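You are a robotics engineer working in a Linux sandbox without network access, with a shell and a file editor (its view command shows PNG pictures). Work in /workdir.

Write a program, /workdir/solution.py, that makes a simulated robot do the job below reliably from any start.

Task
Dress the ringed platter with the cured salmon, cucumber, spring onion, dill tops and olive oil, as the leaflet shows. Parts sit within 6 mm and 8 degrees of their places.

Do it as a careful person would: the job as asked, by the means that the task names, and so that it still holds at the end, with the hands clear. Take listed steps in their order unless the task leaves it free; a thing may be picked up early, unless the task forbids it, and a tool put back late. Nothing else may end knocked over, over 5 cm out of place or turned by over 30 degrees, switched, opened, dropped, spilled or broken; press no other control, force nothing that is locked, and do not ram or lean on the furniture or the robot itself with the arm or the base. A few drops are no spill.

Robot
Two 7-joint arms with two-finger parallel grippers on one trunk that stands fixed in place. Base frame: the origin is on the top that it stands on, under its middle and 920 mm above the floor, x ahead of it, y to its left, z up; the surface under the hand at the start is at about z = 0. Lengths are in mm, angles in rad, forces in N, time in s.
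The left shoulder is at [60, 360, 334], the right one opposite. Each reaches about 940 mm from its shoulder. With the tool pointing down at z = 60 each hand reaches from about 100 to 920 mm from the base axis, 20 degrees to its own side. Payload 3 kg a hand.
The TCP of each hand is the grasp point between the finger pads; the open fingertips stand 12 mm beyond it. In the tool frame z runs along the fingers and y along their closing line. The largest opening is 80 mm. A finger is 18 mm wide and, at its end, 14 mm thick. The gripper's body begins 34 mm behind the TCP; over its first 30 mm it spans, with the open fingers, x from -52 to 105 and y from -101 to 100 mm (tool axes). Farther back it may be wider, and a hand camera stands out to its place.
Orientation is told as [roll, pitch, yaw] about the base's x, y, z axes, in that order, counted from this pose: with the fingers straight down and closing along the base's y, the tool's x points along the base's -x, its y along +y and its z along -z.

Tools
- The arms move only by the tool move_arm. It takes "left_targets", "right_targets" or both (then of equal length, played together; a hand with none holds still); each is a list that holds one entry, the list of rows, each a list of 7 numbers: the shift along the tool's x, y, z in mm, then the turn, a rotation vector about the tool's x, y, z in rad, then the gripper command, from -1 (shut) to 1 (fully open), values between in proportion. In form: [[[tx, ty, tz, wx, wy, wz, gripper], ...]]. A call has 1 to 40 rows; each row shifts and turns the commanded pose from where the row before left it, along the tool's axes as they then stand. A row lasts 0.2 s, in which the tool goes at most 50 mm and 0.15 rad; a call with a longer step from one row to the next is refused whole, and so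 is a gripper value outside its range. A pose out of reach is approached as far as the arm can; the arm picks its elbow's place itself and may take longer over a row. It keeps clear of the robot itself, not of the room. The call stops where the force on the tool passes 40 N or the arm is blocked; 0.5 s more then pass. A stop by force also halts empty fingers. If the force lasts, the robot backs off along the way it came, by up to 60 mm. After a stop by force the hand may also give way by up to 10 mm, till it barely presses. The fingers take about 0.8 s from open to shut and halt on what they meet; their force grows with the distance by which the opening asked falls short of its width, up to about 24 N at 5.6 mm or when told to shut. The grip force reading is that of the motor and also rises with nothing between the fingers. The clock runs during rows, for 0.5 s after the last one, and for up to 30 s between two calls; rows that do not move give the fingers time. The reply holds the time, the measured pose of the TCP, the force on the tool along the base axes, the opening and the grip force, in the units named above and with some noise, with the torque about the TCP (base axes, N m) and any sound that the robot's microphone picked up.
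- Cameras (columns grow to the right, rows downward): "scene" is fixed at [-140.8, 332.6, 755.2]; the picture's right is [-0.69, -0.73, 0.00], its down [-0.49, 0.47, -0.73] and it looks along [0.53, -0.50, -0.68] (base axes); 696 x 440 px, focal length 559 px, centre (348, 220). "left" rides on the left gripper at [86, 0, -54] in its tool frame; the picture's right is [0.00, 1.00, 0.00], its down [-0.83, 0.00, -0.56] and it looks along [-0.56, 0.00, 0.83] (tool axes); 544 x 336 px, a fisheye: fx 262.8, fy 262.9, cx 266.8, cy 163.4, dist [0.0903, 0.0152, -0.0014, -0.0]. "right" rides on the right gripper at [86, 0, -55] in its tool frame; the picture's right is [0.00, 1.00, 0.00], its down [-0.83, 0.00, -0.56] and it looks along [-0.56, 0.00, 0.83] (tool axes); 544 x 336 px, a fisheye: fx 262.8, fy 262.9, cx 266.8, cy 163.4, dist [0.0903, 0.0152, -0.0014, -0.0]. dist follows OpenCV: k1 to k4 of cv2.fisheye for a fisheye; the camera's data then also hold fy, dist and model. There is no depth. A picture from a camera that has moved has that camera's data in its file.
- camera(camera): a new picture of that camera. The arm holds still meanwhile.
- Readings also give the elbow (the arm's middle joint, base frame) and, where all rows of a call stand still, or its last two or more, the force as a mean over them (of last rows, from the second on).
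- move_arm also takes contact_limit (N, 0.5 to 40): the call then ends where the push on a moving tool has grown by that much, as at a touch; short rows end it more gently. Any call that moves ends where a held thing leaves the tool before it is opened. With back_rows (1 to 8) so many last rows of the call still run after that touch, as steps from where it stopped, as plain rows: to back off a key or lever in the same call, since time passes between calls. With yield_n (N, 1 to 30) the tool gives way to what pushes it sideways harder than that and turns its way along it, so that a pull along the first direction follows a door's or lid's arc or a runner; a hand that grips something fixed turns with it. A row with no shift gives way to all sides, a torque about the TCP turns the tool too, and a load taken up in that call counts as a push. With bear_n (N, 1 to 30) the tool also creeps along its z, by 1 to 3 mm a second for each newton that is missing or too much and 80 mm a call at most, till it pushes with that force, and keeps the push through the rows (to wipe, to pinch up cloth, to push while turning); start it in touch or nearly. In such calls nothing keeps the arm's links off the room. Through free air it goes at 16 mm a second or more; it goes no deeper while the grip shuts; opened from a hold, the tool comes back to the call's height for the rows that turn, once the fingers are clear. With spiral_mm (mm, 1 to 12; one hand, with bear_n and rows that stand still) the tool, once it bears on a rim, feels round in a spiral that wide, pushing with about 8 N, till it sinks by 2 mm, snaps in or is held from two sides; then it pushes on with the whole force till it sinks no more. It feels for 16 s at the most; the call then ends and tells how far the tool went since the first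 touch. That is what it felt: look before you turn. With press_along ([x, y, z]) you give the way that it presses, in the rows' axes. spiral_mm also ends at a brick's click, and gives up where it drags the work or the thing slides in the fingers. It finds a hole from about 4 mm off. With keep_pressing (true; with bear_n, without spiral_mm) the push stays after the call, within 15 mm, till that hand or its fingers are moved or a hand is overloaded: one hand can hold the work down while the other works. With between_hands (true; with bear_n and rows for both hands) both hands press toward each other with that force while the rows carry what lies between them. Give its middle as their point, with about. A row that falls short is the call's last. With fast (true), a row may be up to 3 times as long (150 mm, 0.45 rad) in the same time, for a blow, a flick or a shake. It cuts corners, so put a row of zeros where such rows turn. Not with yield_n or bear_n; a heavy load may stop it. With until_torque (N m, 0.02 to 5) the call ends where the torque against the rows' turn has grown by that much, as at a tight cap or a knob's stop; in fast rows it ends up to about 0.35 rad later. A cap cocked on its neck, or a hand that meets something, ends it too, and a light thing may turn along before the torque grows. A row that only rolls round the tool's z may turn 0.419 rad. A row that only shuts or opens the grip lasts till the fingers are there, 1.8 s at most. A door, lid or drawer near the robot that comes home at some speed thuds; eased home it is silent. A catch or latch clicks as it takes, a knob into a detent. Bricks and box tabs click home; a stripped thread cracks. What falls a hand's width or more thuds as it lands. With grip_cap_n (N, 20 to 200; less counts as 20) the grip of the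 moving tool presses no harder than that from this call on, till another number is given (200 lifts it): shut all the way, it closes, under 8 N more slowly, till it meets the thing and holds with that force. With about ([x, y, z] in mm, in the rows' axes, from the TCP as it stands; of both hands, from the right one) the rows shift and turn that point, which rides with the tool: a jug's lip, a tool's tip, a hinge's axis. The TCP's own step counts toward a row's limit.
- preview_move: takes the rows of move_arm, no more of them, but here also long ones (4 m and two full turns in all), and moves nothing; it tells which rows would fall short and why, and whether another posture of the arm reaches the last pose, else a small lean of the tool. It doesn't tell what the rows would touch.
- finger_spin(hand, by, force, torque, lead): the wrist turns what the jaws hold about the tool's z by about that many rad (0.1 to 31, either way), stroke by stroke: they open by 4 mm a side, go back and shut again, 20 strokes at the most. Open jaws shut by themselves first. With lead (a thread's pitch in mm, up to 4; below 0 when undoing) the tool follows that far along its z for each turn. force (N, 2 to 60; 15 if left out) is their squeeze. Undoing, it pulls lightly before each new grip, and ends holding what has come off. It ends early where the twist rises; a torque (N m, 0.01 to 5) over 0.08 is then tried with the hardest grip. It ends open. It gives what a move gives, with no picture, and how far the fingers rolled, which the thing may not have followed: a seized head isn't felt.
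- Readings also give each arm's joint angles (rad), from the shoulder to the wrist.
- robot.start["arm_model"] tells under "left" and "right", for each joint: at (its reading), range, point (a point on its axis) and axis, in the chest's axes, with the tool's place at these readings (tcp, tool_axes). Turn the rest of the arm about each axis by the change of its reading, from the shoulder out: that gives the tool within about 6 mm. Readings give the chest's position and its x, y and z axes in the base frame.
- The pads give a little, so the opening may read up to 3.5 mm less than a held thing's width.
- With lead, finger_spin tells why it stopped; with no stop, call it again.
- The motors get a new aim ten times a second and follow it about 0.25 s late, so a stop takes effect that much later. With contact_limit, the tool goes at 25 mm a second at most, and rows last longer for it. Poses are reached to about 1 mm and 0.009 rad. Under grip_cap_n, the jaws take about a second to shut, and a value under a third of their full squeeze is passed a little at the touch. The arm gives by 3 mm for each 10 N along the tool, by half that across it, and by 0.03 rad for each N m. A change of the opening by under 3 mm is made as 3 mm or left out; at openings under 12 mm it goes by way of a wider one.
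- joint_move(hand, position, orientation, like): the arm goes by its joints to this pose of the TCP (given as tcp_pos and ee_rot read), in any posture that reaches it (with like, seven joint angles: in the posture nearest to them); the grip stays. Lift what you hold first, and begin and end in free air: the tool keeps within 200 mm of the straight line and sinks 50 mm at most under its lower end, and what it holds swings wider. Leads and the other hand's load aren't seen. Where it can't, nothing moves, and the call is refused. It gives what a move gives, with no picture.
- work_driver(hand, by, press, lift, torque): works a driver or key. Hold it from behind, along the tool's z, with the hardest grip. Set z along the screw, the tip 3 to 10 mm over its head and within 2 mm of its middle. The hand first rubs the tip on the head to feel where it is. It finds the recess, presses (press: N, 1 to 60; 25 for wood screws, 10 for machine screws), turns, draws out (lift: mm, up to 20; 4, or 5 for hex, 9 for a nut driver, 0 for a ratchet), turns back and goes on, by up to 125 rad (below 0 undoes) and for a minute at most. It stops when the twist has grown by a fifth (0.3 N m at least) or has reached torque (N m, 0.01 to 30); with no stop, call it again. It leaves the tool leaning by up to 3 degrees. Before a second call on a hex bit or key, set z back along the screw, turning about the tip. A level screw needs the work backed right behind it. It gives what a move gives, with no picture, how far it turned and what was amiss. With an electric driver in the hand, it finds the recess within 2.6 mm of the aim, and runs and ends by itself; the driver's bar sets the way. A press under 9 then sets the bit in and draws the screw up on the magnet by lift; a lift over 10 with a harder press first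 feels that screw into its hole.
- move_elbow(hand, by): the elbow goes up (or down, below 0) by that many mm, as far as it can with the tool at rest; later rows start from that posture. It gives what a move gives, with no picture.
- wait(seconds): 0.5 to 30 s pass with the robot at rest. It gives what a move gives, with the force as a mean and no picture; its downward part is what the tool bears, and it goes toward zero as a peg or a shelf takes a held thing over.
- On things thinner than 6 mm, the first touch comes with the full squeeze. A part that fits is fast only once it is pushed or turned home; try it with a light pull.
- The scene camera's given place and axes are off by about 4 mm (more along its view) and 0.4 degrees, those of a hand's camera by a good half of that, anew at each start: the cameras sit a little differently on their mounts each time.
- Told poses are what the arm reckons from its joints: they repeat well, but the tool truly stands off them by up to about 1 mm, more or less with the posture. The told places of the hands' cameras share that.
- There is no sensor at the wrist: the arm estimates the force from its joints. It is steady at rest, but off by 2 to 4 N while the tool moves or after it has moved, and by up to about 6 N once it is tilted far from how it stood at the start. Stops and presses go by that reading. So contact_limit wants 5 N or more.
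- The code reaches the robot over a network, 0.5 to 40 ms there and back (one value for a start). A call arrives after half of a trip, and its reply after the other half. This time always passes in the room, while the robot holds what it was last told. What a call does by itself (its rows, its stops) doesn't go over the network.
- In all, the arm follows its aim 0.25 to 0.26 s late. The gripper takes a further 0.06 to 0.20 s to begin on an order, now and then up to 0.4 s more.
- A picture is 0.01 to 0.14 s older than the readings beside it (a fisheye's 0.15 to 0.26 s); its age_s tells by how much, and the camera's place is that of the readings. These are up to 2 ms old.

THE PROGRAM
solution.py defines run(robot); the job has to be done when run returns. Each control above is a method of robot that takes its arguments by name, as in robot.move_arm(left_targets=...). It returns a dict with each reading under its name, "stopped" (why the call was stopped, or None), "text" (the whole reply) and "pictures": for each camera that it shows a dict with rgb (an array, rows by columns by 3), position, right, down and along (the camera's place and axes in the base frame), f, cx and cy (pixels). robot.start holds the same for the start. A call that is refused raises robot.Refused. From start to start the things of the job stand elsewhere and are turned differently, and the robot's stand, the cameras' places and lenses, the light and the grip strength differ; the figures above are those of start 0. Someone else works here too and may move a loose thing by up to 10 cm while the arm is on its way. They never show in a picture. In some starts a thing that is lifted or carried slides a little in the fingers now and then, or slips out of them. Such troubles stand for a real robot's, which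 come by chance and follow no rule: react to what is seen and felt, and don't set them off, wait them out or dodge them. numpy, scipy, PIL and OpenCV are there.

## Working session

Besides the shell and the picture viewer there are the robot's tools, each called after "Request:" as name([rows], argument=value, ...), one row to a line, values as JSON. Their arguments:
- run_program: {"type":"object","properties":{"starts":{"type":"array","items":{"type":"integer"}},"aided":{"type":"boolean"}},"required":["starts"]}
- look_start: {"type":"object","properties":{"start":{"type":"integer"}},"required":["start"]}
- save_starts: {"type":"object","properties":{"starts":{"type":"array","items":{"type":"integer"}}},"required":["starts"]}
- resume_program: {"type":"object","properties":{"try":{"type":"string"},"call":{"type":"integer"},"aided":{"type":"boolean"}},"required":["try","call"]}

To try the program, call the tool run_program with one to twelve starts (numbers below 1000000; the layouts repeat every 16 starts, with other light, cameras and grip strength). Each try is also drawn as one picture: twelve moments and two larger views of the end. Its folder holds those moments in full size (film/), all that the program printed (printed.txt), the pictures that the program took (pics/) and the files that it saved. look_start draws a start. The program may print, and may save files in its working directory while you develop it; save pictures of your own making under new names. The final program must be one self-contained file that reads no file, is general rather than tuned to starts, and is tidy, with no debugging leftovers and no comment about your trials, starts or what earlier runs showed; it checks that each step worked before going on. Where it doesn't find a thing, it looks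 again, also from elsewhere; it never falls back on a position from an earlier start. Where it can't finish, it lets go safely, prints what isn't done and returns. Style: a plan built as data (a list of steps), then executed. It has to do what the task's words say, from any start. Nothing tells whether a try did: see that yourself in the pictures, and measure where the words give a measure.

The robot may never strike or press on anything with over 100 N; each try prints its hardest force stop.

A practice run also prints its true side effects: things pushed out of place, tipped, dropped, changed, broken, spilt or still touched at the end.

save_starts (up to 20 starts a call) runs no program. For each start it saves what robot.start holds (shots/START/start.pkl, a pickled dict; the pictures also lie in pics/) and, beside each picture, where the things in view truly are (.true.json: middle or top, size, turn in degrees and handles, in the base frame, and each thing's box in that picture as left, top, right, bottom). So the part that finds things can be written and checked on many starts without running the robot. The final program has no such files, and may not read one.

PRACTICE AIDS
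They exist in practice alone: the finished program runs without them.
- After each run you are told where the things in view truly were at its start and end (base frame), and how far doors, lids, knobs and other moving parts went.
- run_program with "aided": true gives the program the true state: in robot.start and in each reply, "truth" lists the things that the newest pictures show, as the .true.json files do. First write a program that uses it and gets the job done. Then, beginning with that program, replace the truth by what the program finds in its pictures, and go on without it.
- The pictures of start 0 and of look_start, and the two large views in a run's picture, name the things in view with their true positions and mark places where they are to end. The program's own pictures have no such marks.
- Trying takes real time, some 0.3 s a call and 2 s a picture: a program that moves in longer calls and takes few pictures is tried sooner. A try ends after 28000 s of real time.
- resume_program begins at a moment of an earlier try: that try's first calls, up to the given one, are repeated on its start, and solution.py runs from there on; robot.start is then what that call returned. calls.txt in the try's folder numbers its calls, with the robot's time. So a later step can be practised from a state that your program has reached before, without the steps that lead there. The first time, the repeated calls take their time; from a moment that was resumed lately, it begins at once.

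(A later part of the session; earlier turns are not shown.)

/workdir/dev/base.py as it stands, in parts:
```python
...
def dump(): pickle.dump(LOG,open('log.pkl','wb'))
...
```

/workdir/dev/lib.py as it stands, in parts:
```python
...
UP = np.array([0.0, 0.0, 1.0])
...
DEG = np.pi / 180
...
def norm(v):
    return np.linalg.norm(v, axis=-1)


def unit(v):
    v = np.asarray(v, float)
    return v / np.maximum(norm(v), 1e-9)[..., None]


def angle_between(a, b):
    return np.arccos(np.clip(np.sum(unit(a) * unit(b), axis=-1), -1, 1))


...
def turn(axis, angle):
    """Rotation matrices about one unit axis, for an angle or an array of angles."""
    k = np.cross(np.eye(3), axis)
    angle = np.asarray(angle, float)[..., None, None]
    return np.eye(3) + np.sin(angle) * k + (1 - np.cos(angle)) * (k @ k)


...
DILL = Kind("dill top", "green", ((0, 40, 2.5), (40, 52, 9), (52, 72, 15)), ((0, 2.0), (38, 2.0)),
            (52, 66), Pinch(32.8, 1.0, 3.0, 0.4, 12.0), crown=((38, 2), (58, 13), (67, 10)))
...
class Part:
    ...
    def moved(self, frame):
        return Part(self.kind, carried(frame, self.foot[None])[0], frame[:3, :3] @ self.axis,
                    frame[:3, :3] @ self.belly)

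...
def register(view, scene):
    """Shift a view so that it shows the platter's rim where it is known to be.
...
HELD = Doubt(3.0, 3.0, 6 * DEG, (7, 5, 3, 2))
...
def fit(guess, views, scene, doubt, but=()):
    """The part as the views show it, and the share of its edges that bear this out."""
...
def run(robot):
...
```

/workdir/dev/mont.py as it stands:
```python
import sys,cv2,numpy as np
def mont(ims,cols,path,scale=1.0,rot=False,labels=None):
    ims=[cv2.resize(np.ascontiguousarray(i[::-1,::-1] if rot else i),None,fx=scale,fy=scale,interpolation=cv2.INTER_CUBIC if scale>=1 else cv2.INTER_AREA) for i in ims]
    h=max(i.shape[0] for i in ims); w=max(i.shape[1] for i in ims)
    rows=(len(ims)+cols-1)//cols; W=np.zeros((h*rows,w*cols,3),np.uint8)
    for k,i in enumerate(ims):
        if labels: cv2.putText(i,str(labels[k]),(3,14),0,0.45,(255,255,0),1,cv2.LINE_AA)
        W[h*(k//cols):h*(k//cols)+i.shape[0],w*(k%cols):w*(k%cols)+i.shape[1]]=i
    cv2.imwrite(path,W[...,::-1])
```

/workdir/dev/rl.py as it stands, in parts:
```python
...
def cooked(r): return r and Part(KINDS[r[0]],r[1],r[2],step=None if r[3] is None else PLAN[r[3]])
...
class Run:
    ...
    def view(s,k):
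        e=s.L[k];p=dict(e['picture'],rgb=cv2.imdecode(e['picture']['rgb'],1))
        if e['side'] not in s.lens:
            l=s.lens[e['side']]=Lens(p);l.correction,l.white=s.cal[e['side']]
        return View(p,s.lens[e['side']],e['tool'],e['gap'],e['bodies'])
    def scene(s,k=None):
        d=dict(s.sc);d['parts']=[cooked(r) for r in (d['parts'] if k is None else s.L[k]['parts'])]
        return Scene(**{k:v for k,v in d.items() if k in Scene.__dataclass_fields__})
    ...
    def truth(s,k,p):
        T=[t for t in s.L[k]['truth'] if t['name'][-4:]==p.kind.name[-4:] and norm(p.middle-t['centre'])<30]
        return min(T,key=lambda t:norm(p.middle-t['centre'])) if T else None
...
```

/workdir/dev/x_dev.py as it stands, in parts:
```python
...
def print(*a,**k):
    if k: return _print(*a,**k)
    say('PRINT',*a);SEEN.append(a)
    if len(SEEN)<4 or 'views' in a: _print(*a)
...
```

```bash
cd /workdir/dev; cat t24.py; cat rl.py; cat src/52_fit.py src/40_view.py
```

```text
import sys
from rl import *
ims=[];labs=[]
for w in sys.argv[1:]:
    if '_' in w: r=Run(w);continue
    k=int(w);e=r.L[k];v=r.view(k);sc=r.scene(k);err=register(v,sc)
    H=[s for s,a in e['arms'].items() if a['load']]
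    if H: a=e['arms'][H[0]];p=cooked(a['load']).moved(a['tool'])
    else: p=sc.parts[-1]
    im,to=crop(v,p.at(28),48,200)
    a,b=to(np.array([p.foot,p.at(72)]));
    for s in np.linspace(0,1,10): cv2.circle(im,tuple((a+s*(b-a)).round().astype(int).tolist()),1,(255,0,255),-1)
    ims.append(im);labs.append(w)
mont(ims,6,'../v/a.png',labels=labs)
"load the log of a dev run"
import pickle,glob,numpy as np,cv2,lib
from lib import *
from data import crop,overlay,compare
from mont import mont
np.set_printoptions(precision=1,suppress=True,linewidth=200)
KINDS={k.name:k for k in (OIL,CUP,CURL,SALMON,ONION,DILL)}
def cooked(r): return r and Part(KINDS[r[0]],r[1],r[2],step=None if r[3] is None else PLAN[r[3]])
def pp(p): return f'{p.kind.name[-4:]} {p.middle} t{p.tilt/DEG:.0f}' if p else 'None'
class Run:
    def __init__(s,name):
        s.dir=sorted(glob.glob(f'/workdir/runs/*{name}' if '_' in str(name) else f'/workdir/runs/*_start{name}'))[-1]
        s.L,s.sc,s.cal=pickle.load(open(s.dir+'/log.pkl','rb'));s.lens={}
        for f in sorted(glob.glob(s.dir+'/log_*.pkl')): s.L+=pickle.load(open(f,'rb'))
    def view(s,k):
        e=s.L[k];p=dict(e['picture'],rgb=cv2.imdecode(e['picture']['rgb'],1))
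        if e['side'] not in s.lens:
            l=s.lens[e['side']]=Lens(p);l.correction,l.white=s.cal[e['side']]
        return View(p,s.lens[e['side']],e['tool'],e['gap'],e['bodies'])
    def scene(s,k=None):
        d=dict(s.sc);d['parts']=[cooked(r) for r in (d['parts'] if k is None else s.L[k]['parts'])]
        return Scene(**{k:v for k,v in d.items() if k in Scene.__dataclass_fields__})
    def where(s,tag): return [k for k,e in enumerate(s.L) if tag in e['tag']]
    def truth(s,k,p):
        T=[t for t in s.L[k]['truth'] if t['name'][-4:]==p.kind.name[-4:] and norm(p.middle-t['centre'])<30]
        return min(T,key=lambda t:norm(p.middle-t['centre'])) if T else None
    def cook(s,k):
        "a Cook on a kinematic stand-in, in the state of view k"
        import sim
        n=int(s.dir.split('start')[-1]);rb=sim.Fake(n);rb.note=print;e=s.L[k]
        Arm.has_grip=lambda s:True;c=Cook(rb,PLAN);cols=c.scene.columns;vars(c.scene).update(vars(s.scene(k)));c.scene.columns=cols
        for a in c.arms:
            d=e['arms'][a.side];rb.d[a.side+'_finger_gap']=d['gap'];a.read(rb.put(a.side,d['q']));a.load=cooked(d['load']);a.opening=d['opening'];a.asked_gap=min(d['gap'],80)
        return c
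# ---------------------------------------------------------------- measuring a part

# How far a guess may be off: sideways, in height, in tilt; and how far to search for edges.
Doubt = namedtuple("Doubt", "sideways height tilt reaches")
ROUGH = Doubt(12.0, 4.0, 20 * DEG, (9, 6, 4, 2.5, 2))
CLOSE = Doubt(4.0, 4.0, 12 * DEG, (5, 3, 2))
LEVEL = Doubt(8.0, 0.02, 0.02 * DEG, (5, 3, 2))
HELD = Doubt(3.0, 3.0, 6 * DEG, (7, 5, 3, 2))
SLID = Doubt(2.0, 2.0, 0.02 * DEG, (7, 5, 3, 2))
SOCKETED = Doubt(4.0, 0.02, 1 * DEG, (4, 2))
Edges = namedtuple("Edges", "points spots normals weights")


def silhouette(part, view):
    """Points of the part's frame that outline its colour in the view, and their pixel normals."""
    points = np.vstack([circle(radius, height, 40) for height, radius in part.kind.outline])
    spots = view.project(carried(part.frame, points)).astype(np.float32)
    if part.kind is OIL:
        seen = [cv2.pointPolygonTest(spots[40:] if k < 40 else spots[:40], spot.tolist(), False) > 0
                for k, spot in enumerate(spots)]
        if sum(seen) < 8:
            return np.zeros((0, 3)), np.zeros((0, 2))
        points, spots = points[seen], spots[seen]
    hull = cv2.convexHull(spots, returnPoints=False)[:, 0]
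    hull = np.r_[hull, hull[0]]
    way = np.r_[0, np.cumsum(norm(np.diff(spots[hull], axis=0)))]
    marks = np.linspace(0, way[-1], 72, endpoint=False)
    piece = np.searchsorted(way, marks, "right") - 1
    normals = unit(spots[hull[piece + 1]] - spots[hull[piece]])[:, ::-1] * [1, -1]
    points = np.stack([np.interp(marks, way, column) for column in points[hull].T], -1)
    real = points[:, 2] < (part.kind.outline[-1][0] - 0.1 if part.kind.slender else np.inf)
    return points[real], normals[real]


def colour_edges(part, view, reach):
    """Where the part's colour ends, searched across its expected outline."""
    points, normals = silhouette(part, view)
    spots = view.project(carried(part.frame, points))
    size = view.pixel_size(part.middle)
    steps = np.arange(-int(2 * reach / size) - 8, int(2 * reach / size) + 9) / 2
    lines = spots[:, None] + steps[:, None] * normals[:, None]
    kernel = np.r_[np.ones(6), 0, -np.ones(6)] / 6

    def filtered(values, weights):
        return ndimage.correlate1d(values, weights, axis=1, mode="nearest")

    colours = sample(view.rgb, lines)
    if part.kind is ONION:  # its stalk fades from green to white
        contrast = norm(filtered(np.sqrt(colours / view.lens.white), kernel))
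        fall = filtered(sample(view.mask("stalk"), lines), kernel.clip(0)) * np.tanh(4 * contrast)
    else:
        fall = filtered(sample(view.mask(part.kind.colour), lines), kernel)
    best = (fall * (1 - 0.5 * (steps / steps[-1]) ** 2)).argmax(1)
    change = norm(ndimage.gaussian_filter1d(colours, 1.2, axis=1, order=1))
    change = change ** 4 * np.exp(-((steps - steps[best, None] + 0.3) / 1.7) ** 2) + 1e-12
    spots = spots + ((change * steps).sum(1) / change.sum(1))[:, None] * normals
    return Edges(points, spots, normals, ramp(fall[np.arange(len(best)), best], 0.25, 0.6))


def rim_band(part, view, reach):
    """Where the bright rim on top of a cup or dish is seen."""
    height, radius, width = part.kind.rim
    outward = circle(1.0, 0, 48)
    steps = np.arange(-reach - width, reach + width + 0.01, 0.25)
    lines = view.project(carried(part.frame, outward[:, None] * (radius + steps)[:, None]
                                 + height * UP))
    level = np.sqrt(sample(view.rgb, lines) @ ([0.0, 0.4, 0.6] / view.lens.white))
    rise = ndimage.gaussian_filter1d(level, 2.0, order=1, mode="nearest")
    half = round(2 * width)
    band = np.sqrt(np.maximum(rise[:, :-2 * half], 0) * np.maximum(-rise[:, 2 * half:], 0))
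    band *= 1 - 0.5 * (steps[half:-half] / steps[half]) ** 2
    spots = lines[np.arange(len(lines)), half + band.argmax(1)]
    ring = lines[:, len(steps) // 2]
    along = unit(np.roll(ring, 1, 0) - np.roll(ring, -1, 0))
    return Edges(radius * outward + height * UP, spots, along[:, ::-1] * [1, -1],
                 ramp(band.max(1), 0.004, 0.015))


def seen_edges(part, view, scene, reach, but):
    """All edges of the part that nothing hides in the view."""
    found = [colour_edges(part, view, reach)]
    if part.kind.rim and angle_between(view.eye - part.at(part.kind.height), part.axis) < 62 * DEG:
        found.append(rim_band(part, view, reach))
    edges = Edges(*(np.concatenate(column) for column in zip(*found)))
    points = carried(part.frame, edges.points)
    clear = view.shows(points) & view.shows(points, edges.spots)
    clear &= ~scene.hides(points, view.eye, but)
    if part.kind is DILL and part.tilt < 45 * DEG:
        clear &= ~scene.green_behind(points, view.eye, but)
    return Edges(*(column[clear] for column in edges))


def fit(guess, views, scene, doubt, but=()):
    """The part as the views show it, and the share of its edges that bear this out."""
    scales = np.array([doubt.sideways, doubt.sideways, doubt.height, doubt.tilt, doubt.tilt])
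    across = guess.frame[:3, :2]

    def changed(values):
        change = values * scales
        spin = rotation_matrix(across @ change[3:])
        return pose(guess.middle + change[:3], spin) @ pose(-guess.middle)

    def misses(values, seen):
        frame = changed(values)
        return np.concatenate([((view.project(carried(frame, edges.points)) - edges.spots)
                                * edges.normals).sum(-1) / blur for view, edges, blur in seen])

    values = np.zeros(5)
    for reach in doubt.reaches:
        part, seen = guess.moved(changed(values)), []
        back = inverse(changed(values)) @ part.frame
        for view in views:
            edges = seen_edges(part, view, scene, reach, but)
            blur = np.hypot(0.7, 0.6 / view.pixel_size(part.middle))
            seen.append((view, edges._replace(points=carried(back, edges.points)), blur))
        if sum(len(edges.points) for _, edges, _ in seen) < 12:
            return guess, 0.0
        weights = np.concatenate([edges.weights for _, edges, _ in seen])
        for _ in range(4):
            miss = misses(values, seen)
            slopes = np.stack([misses(values + 0.01 * e, seen) - miss for e in np.eye(5)], 1) / 0.01
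            trust = 0.2 * weights / (1 + (miss / (0.6 * reach)) ** 2)
            values = values - np.linalg.solve(slopes.T * trust @ slopes + np.eye(5),
                                              slopes.T * trust @ miss + values)
    agreement = weights * np.exp(-(misses(values, seen) / 2) ** 2)
    return guess.moved(changed(values)), agreement.mean()


def agreeing_edges(part, agreement, views, scene):
    """How many edges bear out a fitted part; its agreement says little where few are in sight."""
    return agreement * sum(len(seen_edges(part, view, scene, 2, ()).points) for view in views)


def overlaps(parts, views, scene, but=()):
    """How well each of some accounts of one part covers the patch of its colour, from 0 to 1."""
    shared, joint = np.zeros(len(parts)), np.full(len(parts), 1e-6)
    for view in views:
        drawn = np.zeros((len(parts), *view.rgb.shape[:2]), np.uint8)
        for image, part in zip(drawn, parts):
            crown = [circle(radius, height, 12) for height, radius in part.kind.crown]
            for points in [silhouette(part, view)[0], np.reshape(crown, (-1, 3))]:
                points = carried(part.frame, points)
                points = points[scene.rack_distance(points) > -1]
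                if len(points):
                    spots = (8 * view.project(points)).astype(np.int32)
                    cv2.fillConvexPoly(image, cv2.convexHull(spots), 1, shift=3)
        size = view.pixel_size(parts[0].middle)
        window = cv2.dilate(drawn.max(0), np.ones((3, 3)), iterations=1 + int(9 / size))
        window = (window * view.unexplained(scene, but) > 0) & (view.clear_depth > 1000)
        seen, drawn = view.mask(parts[0].kind.colour)[window], drawn[:, window]
        shared += size * np.minimum(drawn, seen).sum(1)
        joint += size * np.maximum(drawn, seen).sum(1)
    return shared / joint
# ---------------------------------------------------------------- pictures


class Lens:
    """A hand camera: its fisheye, its white, and how it sits against where it is said to sit."""

    def __init__(self, picture):
        self.focal = np.array([picture["f"], picture["fy"]])
        self.centre = np.array([picture["cx"], picture["cy"]])
        self.terms = [*picture["dist"][::-1], 1.0]
        self.correction = np.eye(4)
        self.white = None

    def project(self, points):
        across = np.maximum(np.hypot(points[..., 0], points[..., 1]), 1e-9)
        angle = np.minimum(np.arctan2(across, points[..., 2]), 1.8)
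        bent = angle * np.polyval(self.terms, angle * angle)
        return points[..., :2] * (bent / across)[..., None] * self.focal + self.centre


def camera_pose(picture):
    axes = np.array([picture["right"], picture["down"], picture["along"]]).T
    return pose(picture["position"], Rotation.from_matrix(axes).as_matrix())


def sample(image, spots):
    """The image's values at pixel places (..., 2)."""
    if image.ndim == 3:
        return np.stack([sample(image[..., k], spots) for k in range(3)], -1)
    return ndimage.map_coordinates(image, [spots[..., 1], spots[..., 0]], np.float32, order=1,
                                   mode="nearest")


def ramp(value, low, high):
    return np.clip((value - low) / (high - low), 0, 1)


def between(value, low, high, soft):
    return ramp(np.minimum(value - low, high - value), -soft, soft)


# Tests on red, green and blue, which are scaled so that the platter has 100 of each.
COLOURS = {
    "green": lambda r, g, b: ramp((1.15 * g - r - 0.15 * b - 0.6) / (g + 4), 0.02, 0.1) * (b < g),
    "stalk": lambda r, g, b: ramp(g / (r + 0.5), 0.9, 0.96) * between(b / (g + 0.5), 0.2, 0.95, 0.05),
    "red": lambda r, g, b: ramp((r - 1.55 * g) / (r + 5), 0.02, 0.16),
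    "yellow": lambda r, g, b: between((r - 1.5) / (g + 0.5), 0.96, 1.27, 0.04)
    * ramp((b + 1) / (g + 0.5), 0.44, 0.3),
    "wood": lambda r, g, b: between(r / (g + 0.5), 1.14, 1.5, 0.04)
    * between(b / (g + 0.5), 0.35, 0.9, 0.05) * ramp(g, 16, 26),
    "pale": lambda r, g, b: between(b / (r + 0.5), 0.75, 1.35, 0.06) * ramp(g, 25, 40),
    "white": lambda r, g, b: between(b / (r + 0.5), 0.8, 1.3, 0.06) * ramp(g, 50, 66),
    "grey": lambda r, g, b: between(b / (r + 0.5), 0.65, 1.4, 0.06) * ramp(g, 66, 50)
    * (1 - COLOURS["green"](r, g, b)),
    "blue": lambda r, g, b: ramp(b / (g + 3), 1.2, 1.6),
    "dark": lambda r, g, b: ramp(np.maximum(r, b), 32, 22) * (1 - COLOURS["green"](r, g, b)),
}


class View:
    """One picture of a hand camera, with the places where the robot itself is in the way."""

    def __init__(self, picture, lens, tool, gap, bodies):
        self.rgb, self.lens = np.asarray(picture["rgb"]), lens
        self.told = camera_pose(picture)
        self.masks = {}
        self.clear_depth = np.full(self.rgb.shape[:2], 5000, np.float32)
        hand = np.split(finger_points(gap), 2)
        hand += [np.array([(x, y + d, z) for x in (-20, 24) for d in (0, 20) for z in (-34, -50)])
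                 for y in range(-100, 100, 20)]
        for ball in sorted(bodies, key=lambda ball: -norm(ball[:3] - self.eye)):
            sight = ball[:3] - self.eye
            if angle_between(sight, self.told[:3, 2]) < 1.3:
                self.cover(carried(pose(ball[:3], swing(UP, sight)), circle(ball[3], 0, 16)),
                           norm(sight))
        for points in hand:
            self.cover(carried(tool, points), 0, margin=9)
        self.clear_depth[[0, 1, -2, -1]] = self.clear_depth[:, [0, 1, -2, -1]] = 0

    def cover(self, points, depth, margin=0):
        hull = cv2.convexHull(self.project(points).round().astype(np.int32))
        cv2.fillConvexPoly(self.clear_depth, hull, float(depth))
        cv2.polylines(self.clear_depth, [hull], True, float(depth), 2 * margin + 1)

    @property
    def frame(self):
        return self.told @ self.lens.correction

    @property
    def eye(self):
        return self.frame[:3, 3]

    def project(self, points):
        frame = self.frame
        return self.lens.project((points - frame[:3, 3]) @ frame[:3, :3])

    def shows(self, points, spots=None):
        """Whether each point is in the picture and not behind the robot."""
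        spots = self.project(points) if spots is None else spots
        index = np.clip(spots.round().astype(int), 0, np.array(self.rgb.shape[1::-1]) - 1)
        return self.clear_depth[index[..., 1], index[..., 0]] > norm(points - self.eye)

    def unexplained(self, scene, but=()):
        """An image that is 0 where the leaflet or a known part shows, and 1 elsewhere."""
        image = np.ones(self.rgb.shape[:2], np.uint8)
        cv2.fillPoly(image, [self.project(scene.leaflet_outline()).astype(np.int32)], 0)
        for part in set(scene.parts) - set(but):
            for low, high, radius in part.kind.bulk:
                points = np.vstack([circle(radius + 3, h, 16) for h in (low - 2, high + 3)])
                spots = self.project(carried(part.frame, points))
                if angle_between(part.middle - self.eye, self.told[:3, 2]) < 1.3:
                    cv2.fillConvexPoly(image, cv2.convexHull(spots.round().astype(np.int32)), 0)
        return image

    def pixel_size(self, point):
        return norm(point - self.eye) / self.lens.focal[0]

    def mask(self, colour):
        """How surely each pixel has the colour, from 0 to 1."""
        if colour not in self.masks:
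            smooth = cv2.GaussianBlur(self.rgb.astype(np.float32), (0, 0), 0.8)
            r, g, b = np.moveaxis(smooth * (100 / self.lens.white), -1, 0)
            self.masks[colour] = COLOURS[colour](r, g, b).astype(np.float32)
        return self.masks[colour]


def consensus(views, points, image_of, prior=0.0):
    """The mean, over the views that show each point, of an image made from each view."""
    total, weight = np.zeros(points.shape[:-1]), np.full(points.shape[:-1], prior + 1e-6)
    for view in views:
        spots = view.project(points)
        shown = view.shows(points, spots)
        total += shown * sample(image_of(view), spots)
        weight += shown
    return total / weight


def coloured(views, points, colour):
    return consensus(views, points, lambda view: view.mask(colour))
```

```bash
cd /workdir/dev; sed -i 's/crop(v,p.at(28),48,200)/crop(v,p.at(34),52,330)/; s/mont(ims,6/mont(ims,4/' t24.py; OMP_NUM_THREADS=1 python3 t24.py 055_start151 200 201 202 203 204 205 206 207 055_start149 197 198 199 200
```

```text
(no output)
```

View /workdir/v/a.png

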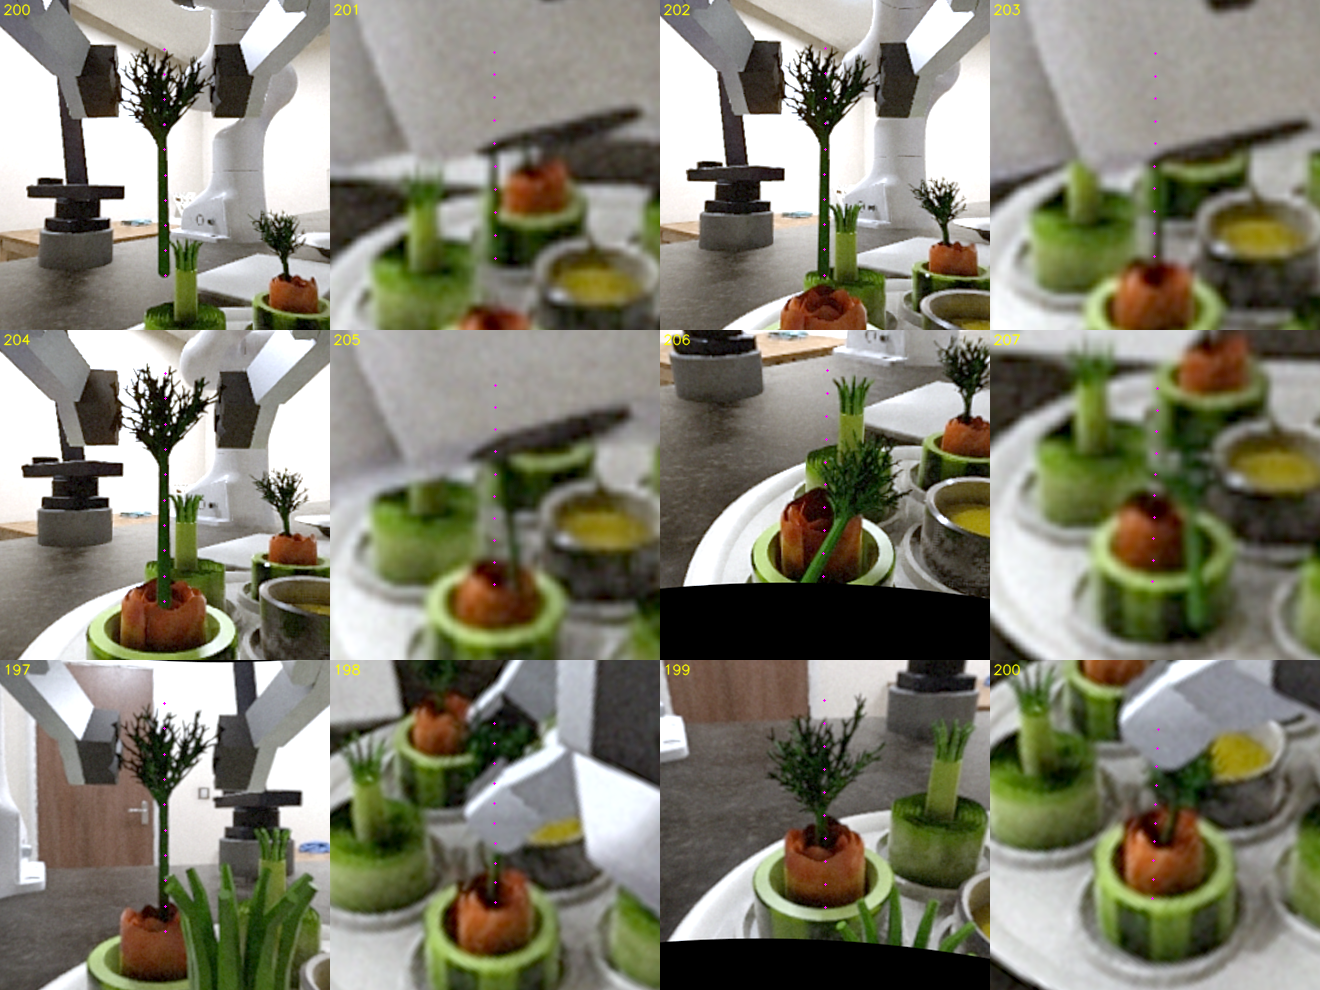

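```bash
cd /workdir/dev; cat > t50.py <<'EOF'
"collect the dill insertions of real runs"
import sys,os
from rl import *
out=[]
for d in sorted(sum([glob.glob(f'../runs/{b}_start*') for b in sys.argv[2:]],[])):
    r=Run(d.split('/')[-1]);L=r.L;cur=None
    for k,e in enumerate(L):
        H=[s for s,a in e['arms'].items() if a['load']]
        tag=e['tag']
        if 'platter_views' in tag and H and e['arms'][H[0]]['load'][0]=='dill top':
            if cur is None: cur=dict(run=d.split('/')[-1],holder=H[0],held=[],after=[]);out.append(cur)
            if e['side']==H[0]: cur['held'].append([k])
            else: cur['held'][-1].append(k)
        elif cur and 'verify' in tag: cur['after'].append(k)
        else: cur=None
    for c in out:
        if 'L' not in c:
            c['L']={k:L[k] for k in sum(c['held'],[])+c['after']};c['sc']=r.sc;c['cal']=r.cal
pickle.dump(out,open(sys.argv[1],'wb'));print(len(out))
print([t for t in out[0]['L'][out[0]['held'][0][0]]['truth'] if 'dill' in t['name']])
EOF
OMP_NUM_THREADS=1 python3 t50.py /tmp/ins.pkl 037 055
cat > ins.py <<'EOF'
from rl import *
class Ins(Run):
    def __init__(s,c): s.__dict__.update(c);s.lens={}
    def guess(s,k):
        a=s.L[k]['arms'][s.holder];return cooked(a['load']).moved(a['tool'])
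    def tool(s,k): return s.L[k]['arms'][s.holder]['tool']
    def true(s,ks,p):
        for k in ks[::-1]:
            t=s.truth(k,p)
            if t:
                c=np.array(t['centre'],float)
                if p.kind is DILL: c=c-turn(UP,t['yaw']*DEG)@[1.6,-2.45,0]
                return c,t['tilt']
        return np.full(3,np.nan),-1
def load(f='/tmp/ins.pkl'): return [Ins(c) for c in pickle.load(open(f,'rb'))]
EOF
cat > t51.py <<'EOF'
from ins import *
for n,I in enumerate(load()):
    o=[]
    for ks in I.held:
        g=I.guess(ks[0]);sc=I.scene(ks[0]);V=[I.view(k) for k in ks];errs=[register(v,sc) for v in V]
        g.foot=g.foot+(errs[0] if errs[0] is not None else 0)
        p,a=fit(g,V,sc,HELD);c,T=I.true(ks,g);t=I.tool(ks[0]);x=unit(t[:3,0]*[1,1,0])
        o.append(f"T{T} g{(g.middle-c)@x:+.1f} f{(p.middle-c)@x:+.1f}/{p.axis@x/DEG:+.0f}")
    w=V[-1].eye-g.middle
    print(n,I.run[-3:],I.holder[0],f"d{norm(w):.0f} el{90-angle_between(w,UP)/DEG:.0f} az{angle_between(w*[1,1,0],x)/DEG:.0f} |",' | '.join(o))
EOF
OMP_NUM_THREADS=1 python3 t51.py
```

```text
71
[{'name': 'dill top', 'centre': [630.0, 136.0, 6.0], 'size': [30.0, 32.0, 72.0], 'yaw': -85.0, 'tilt': 78, 'foot_top_z': [-22.0, 34.0]}, {'name': 'dill top', 'centre': [419.0, -120.0, 109.0], 'size': [30.0, 32.0, 72.0], 'yaw': -120.0, 'tilt': 3, 'foot_top_z': [72.0, 146.0]}, {'name': 'dill top', 'centre': [442.0, 192.0, 6.0], 'size': [30.0, 32.0, 72.0], 'yaw': -34.0, 'tilt': 78, 'foot_top_z': [-22.0, 34.0]}]
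0 100 r d261 el27 az112 | T3 g-0.6 f-2.8/+0 | T1 g-2.4 f-2.5/-0 | T1 g-2.4 f-2.8/+2
1 100 r d260 el27 az110 | T2 g+0.2 f-0.6/-0 | T0 g-0.4 f+0.2/-2 | T2 g+0.1 f+1.0/+2
2 100 l d334 el36 az87 | T4 g-0.6 f-0.2/-1 | T1 g+0.1 f-0.4/+3 | T3 g-1.1 f-0.3/-3 | T1 g+0.5 f-0.7/+1
3 102 r d257 el26 az123 | T4 g+0.6 f-0.1/-0 | T1 g-0.1 f-0.0/+0 | T1 g-0.5 f-0.2/-0
4 102 r d258 el26 az110 | T1 g-0.4 f-1.4/+1 | T1 g-1.4 f-1.4/-1 | T1 g-0.8 f-0.7/+0
5 102 r d229 el25 az133 | T2 g+0.9 f+0.6/-1 | T1 g+0.1 f+0.1/-0 | T1 g+0.3 f-0.2/+0
6 103 l d302 el39 az128 | T1 g+0.9 f+0.8/+1 | T1 g-0.1 f-0.4/-1 | T0 g+0.4 f+1.1/+2
7 103 r d292 el27 az130 | T7 g+5.6 f+1.4/+3 | T5 g+0.6 f-0.2/-2 | T3 g-0.1 f+0.3/-2
8 103 r d235 el27 az133 | T2 g-0.3 f+0.4/+1 | T1 g+0.7 f+0.9/+2 | T1 g+0.4 f+0.2/+0
9 105 r d233 el26 az121 | T3 g+0.5 f+0.2/-0 | T1 g-0.0 f-0.0/+0 | T1 g-0.0 f+0.2/+1
10 105 r d369 el37 az131 | T22 g-1.0 f-1.3/-1 | T2 g-1.5 f-1.1/-1 | T3 g-0.4 f-0.5/+2 | T1 g-0.0 f-0.2/+0
11 105 l d260 el26 az108 | T2 g-0.7 f-2.1/+1 | T0 g-1.8 f-1.0/-2 | T2 g-0.9 f-0.1/+0
12 107 l d231 el25 az131 | T1 g+0.1 f-0.7/-0 | T0 g-0.6 f-0.8/-1 | T2 g-0.4 f-0.6/+2
13 107 r d232 el26 az139 | T1 g-0.4 f-1.1/-2 | T1 g-1.8 f-1.5/+2 | T1 g-1.5 f-1.5/-1
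14 107 l d316 el27 az39 | T1 g+1.6 f+1.1/+1 | T1 g+0.9 f+1.4/+1 | T2 g+1.2 f+1.8/+2 | T4 g+1.5 f+0.8/+0
15 108 r d263 el27 az113 | T3 g+0.3 f+1.4/+0 | T1 g+1.6 f+1.2/+0 | T1 g+0.9 f+0.7/-1
16 108 r d261 el27 az113 | T4 g+0.4 f-1.1/+2 | T1 g-1.0 f-0.6/-2 | T2 g-0.5 f+0.2/+1
17 108 l d302 el38 az89 | T2 g-0.8 f-1.0/-2 | T2 g-1.1 f-0.7/+3 | T1 g-0.0 f-1.2/+0
18 109 r d228 el26 az136 | T7 g-0.3 f-0.4/-1 | T1 g-0.9 f-0.4/+2 | T0 g+0.4 f+0.2/+1
19 109 r d257 el26 az111 | T2 g+1.0 f-0.3/+3 | T3 g+0.4 f+0.7/-2 | T1 g-0.2 f+0.1/+1
20 109 l d370 el33 az137 | T3 g+0.1 f-1.1/-1 | T1 g-0.5 f-1.0/-0 | T1 g-0.7 f+0.0/-1
21 110 r d264 el26 az115 | T4 g+0.7 f+0.6/+1 | T1 g-0.1 f-0.2/-0 | T1 g+0.2 f+0.0/-0
22 110 r d235 el26 az133 | T4 g+2.1 f-0.0/+1 | T1 g-0.3 f-0.0/+1 | T0 g+0.3 f-0.4/+1
23 110 l d333 el35 az88 | T2 g+0.7 f+0.3/+2 | T2 g+0.0 f-0.1/-2 | T1 g-0.6 f-1.8/+1
24 111 l d340 el36 az107 | T1 g+4.7 f+1.6/+2 | T2 g-2.5 f+0.3/-4 | T3 g+0.7 f+0.4/+1 | T2 g+0.0 f-0.5/-1
25 111 r d371 el37 az103 | T3 g+0.8 f+0.1/+1 | T0 g-0.6 f-0.3/+1 | T1 g+0.2 f+0.1/+0
26 t96 r d235 el26 az141 | T3 g-0.1 f-0.2/-0 | T1 g-0.2 f+0.1/-0 | T1 g+0.2 f+0.4/-0
27 t96 r d291 el26 az100 | T2 g-0.0 f-0.3/-1 | T0 g+0.2 f-0.2/-1 | T1 g-0.5 f-0.5/-0
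28 t96 l d258 el26 az106 | T5 g+0.9 f-0.1/+1 | T1 g-0.7 f-0.6/-1 | T0 g+0.3 f+0.5/+1
29 t98 r d233 el26 az132 | T1 g-0.1 f-1.1/-2 | T1 g-0.9 f+0.0/+2 | T1 g-0.5 f+0.0/+3
30 t98 r d268 el42 az131 | T1 g-0.4 f-0.0/-0 | T1 g-0.2 f-0.2/+1 | T1 g+0.8 f-0.3/-1
31 t98 l d411 el36 az39 | T2 g+1.6 f+0.7/+1 | T2 g+1.0 f-0.1/+1 | T3 g-1.0 f-2.0/+1
32 t99 l d269 el42 az127 | T2 g-0.2 f+0.2/+0 | T0 g+0.4 f+0.4/-1 | T1 g+0.2 f+0.4/+1
33 t99 r d366 el38 az100 | T1 g+0.1 f-0.1/-1 | T1 g+0.4 f+0.9/+2 | T1 g+0.0 f+0.4/+0
34 t99 r d232 el26 az131 | T1 g+0.8 f+0.2/-0 | T0 g+0.2 f+0.4/+0 | T0 g+1.2 f+1.0/-0
35 140 r d259 el26 az112 | T2 g+0.4 f+0.6/-0 | T0 g-0.2 f+0.5/+2 | T1 g+0.5 f+0.4/+0
36 140 r d260 el26 az111 | T1 g+4.0 f+2.5/+2 | T1 g-0.4 f-0.1/-0 | T1 g+0.7 f+0.1/-1 | T1 g-0.5 f-0.4/-0
37 140 l d458 el34 az20 | T0 g+0.6 f+1.5/-1 | T1 g+2.4 f+1.2/+1 | T1 g+0.9 f-0.0/-1
38 141 l d302 el39 az127 | T1 g+0.9 f+1.4/+1 | T1 g+1.6 f+0.7/-2 | T2 g+0.2 f+0.3/-0 | T2 g+0.5 f+0.1/+1
39 141 r d262 el27 az110 | T2 g+0.7 f-0.8/+2 | T2 g-1.2 f-0.6/-2 | T0 g-0.4 f+0.2/+1
40 141 l d233 el26 az128 | T2 g+1.6 f+0.6/+0 | T1 g+0.5 f+0.1/+0 | T1 g-0.1 f-0.1/+0
41 142 l d302 el39 az128 | T1 g+0.7 f-0.1/-0 | T0 g-0.3 f-0.7/-1 | T2 g+0.1 f-0.2/+0
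42 142 r d257 el26 az112 | T2 g+0.5 f+0.8/+0 | T1 g+0.3 f-0.4/-0 | T1 g+0.2 f-0.1/+0
43 142 l d300 el38 az170 | T1 g+1.5 f+0.2/+1 | T1 g+0.0 f-0.3/-1 | T1 g-0.3 f-2.8/+2
44 143 l d297 el38 az127 | T2 g+0.8 f+1.0/+1 | T0 g-0.1 f-0.6/-1 | T1 g+0.2 f+0.9/+1
45 143 r d369 el37 az102 | T2 g+0.3 f+0.2/-0 | T0 g+0.8 f+0.5/-0 | T0 g+0.3 f+0.8/-1
46 143 l d410 el35 az27 | T3 g+0.7 f-0.4/+1 | T3 g+0.1 f-0.4/+0 | T3 g-0.7 f-1.6/+1
47 144 r d230 el25 az145 | T7 g+0.6 f-0.5/-3 | T2 g-0.6 f-0.4/+0 | T2 g-0.2 f-0.3/-0
48 144 r d259 el26 az121 | T1 g+0.2 f+0.5/+1 | T1 g-0.1 f-0.8/-1 | T1 g-0.7 f-0.3/+1
49 144 l d259 el26 az108 | T2 g+0.2 f-1.0/+1 | T2 g-1.2 f-0.3/-2 | T1 g-0.4 f+0.3/+3
50 145 l d299 el39 az124 | T2 g+1.8 f-0.4/+1 | T1 g-0.2 f-0.4/-1 | T1 g-0.5 f-0.8/-0 | T2 g-0.6 f-0.5/-0 | T2 g-2.1 f-0.1/-1
51 145 r d260 el26 az122 | T2 g-0.4 f+0.5/+0 | T0 g+0.5 f+0.7/+1 | T1 g+1.5 f+0.9/-1
52 145 l d263 el42 az138 | T1 g+0.3 f-2.2/-2 | T2 g-2.3 f+0.6/+1 | T1 g-0.2 f+0.1/+1 | T1 g+0.8 f+0.6/-0
53 146 l d306 el39 az108 | T2 g+0.0 f+0.2/+2 | T2 g+0.0 f+0.2/-2 | T2 g+0.7 f+0.7/+2 | T3 g-0.1 f+0.4/-0 | T2 g+0.6 f-0.6/+1 | T2 g-0.3 f-0.4/-1 | T2 g-0.8 f-0.9/+0
54 146 r d298 el39 az131 | T2 g+3.7 f+1.4/+3 | T3 g-1.1 f+1.1/-3 | T1 g+0.5 f-0.8/-1
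55 146 l d462 el34 az29 | T1 g-0.7 f-2.9/+3 | T4 g-3.4 f-6.8/+5 | T14 g-9.0 f-11.6/+3
56 147 l d270 el42 az127 | T1 g+1.1 f-2.2/-0 | T1 g-1.4 f-1.3/-0 | T2 g-2.1 f-1.4/+1
57 147 r d260 el26 az112 | T2 g-0.2 f-1.0/-0 | T0 g-0.8 f-0.5/-1 | T1 g-0.7 f-0.4/+2
58 147 r d230 el26 az141 | T1 g-1.0 f+2.3/-0 | T1 g+1.4 f+1.6/+1 | T1 g+2.9 f+2.1/+1
59 148 r d258 el26 az111 | T2 g+0.2 f+0.3/+0 | T0 g+0.6 f+0.2/-0 | T0 g-0.5 f-0.4/+0
60 148 r d230 el25 az131 | T2 g-0.3 f-0.4/-0 | T0 g-0.8 f-0.5/+1 | T1 g+0.2 f+0.1/+0
61 148 r d232 el25 az120 | T1 g-0.4 f-0.5/-1 | T1 g-0.0 f+0.3/+1 | T1 g+0.1 f+0.2/-1
62 149 l d230 el26 az127 | T2 g+1.6 f+0.9/+1 | T1 g-0.2 f+0.3/-0 | T0 g+0.2 f-0.1/+0
63 149 r d258 el25 az111 | T1 g+1.0 f-0.2/+1 | T1 g-1.4 f-0.7/-2 | T1 g-0.5 f-0.4/+1
64 149 l d298 el39 az88 | T2 g-0.5 f-1.1/-1 | T1 g-0.3 f-0.6/-1 | T2 g-1.5 f-2.1/+1
65 150 r d230 el26 az121 | T1 g+0.9 f-0.8/+1 | T1 g-0.7 f-0.9/-0 | T0 g-0.5 f-0.3/+0
66 150 r d230 el26 az129 | T2 g-0.5 f-0.4/+0 | T1 g-0.0 f+0.1/+2 | T1 g+0.2 f-0.7/-2
67 150 r d231 el26 az121 | T1 g+0.8 f-1.0/-1 | T0 g-1.5 f-1.1/-1 | T1 g-1.5 f-1.4/-0
68 151 l d301 el39 az129 | T1 g-0.3 f+1.5/+1 | T1 g+0.9 f-0.3/-2 | T1 g-0.1 f+0.5/+2 | T1 g+0.8 f+0.6/-0
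69 151 r d260 el26 az140 | T3 g-0.4 f+0.1/+0 | T2 g+0.7 f-0.3/-4 | T3 g-0.9 f-0.9/-2 | T4 g-0.6 f-0.6/+0
70 151 l d405 el30 az29 | T1 g+0.1 f-1.0/+1 | T1 g-1.2 f-4.4/+6 | T13 g-6.7 f-7.3/+0
```

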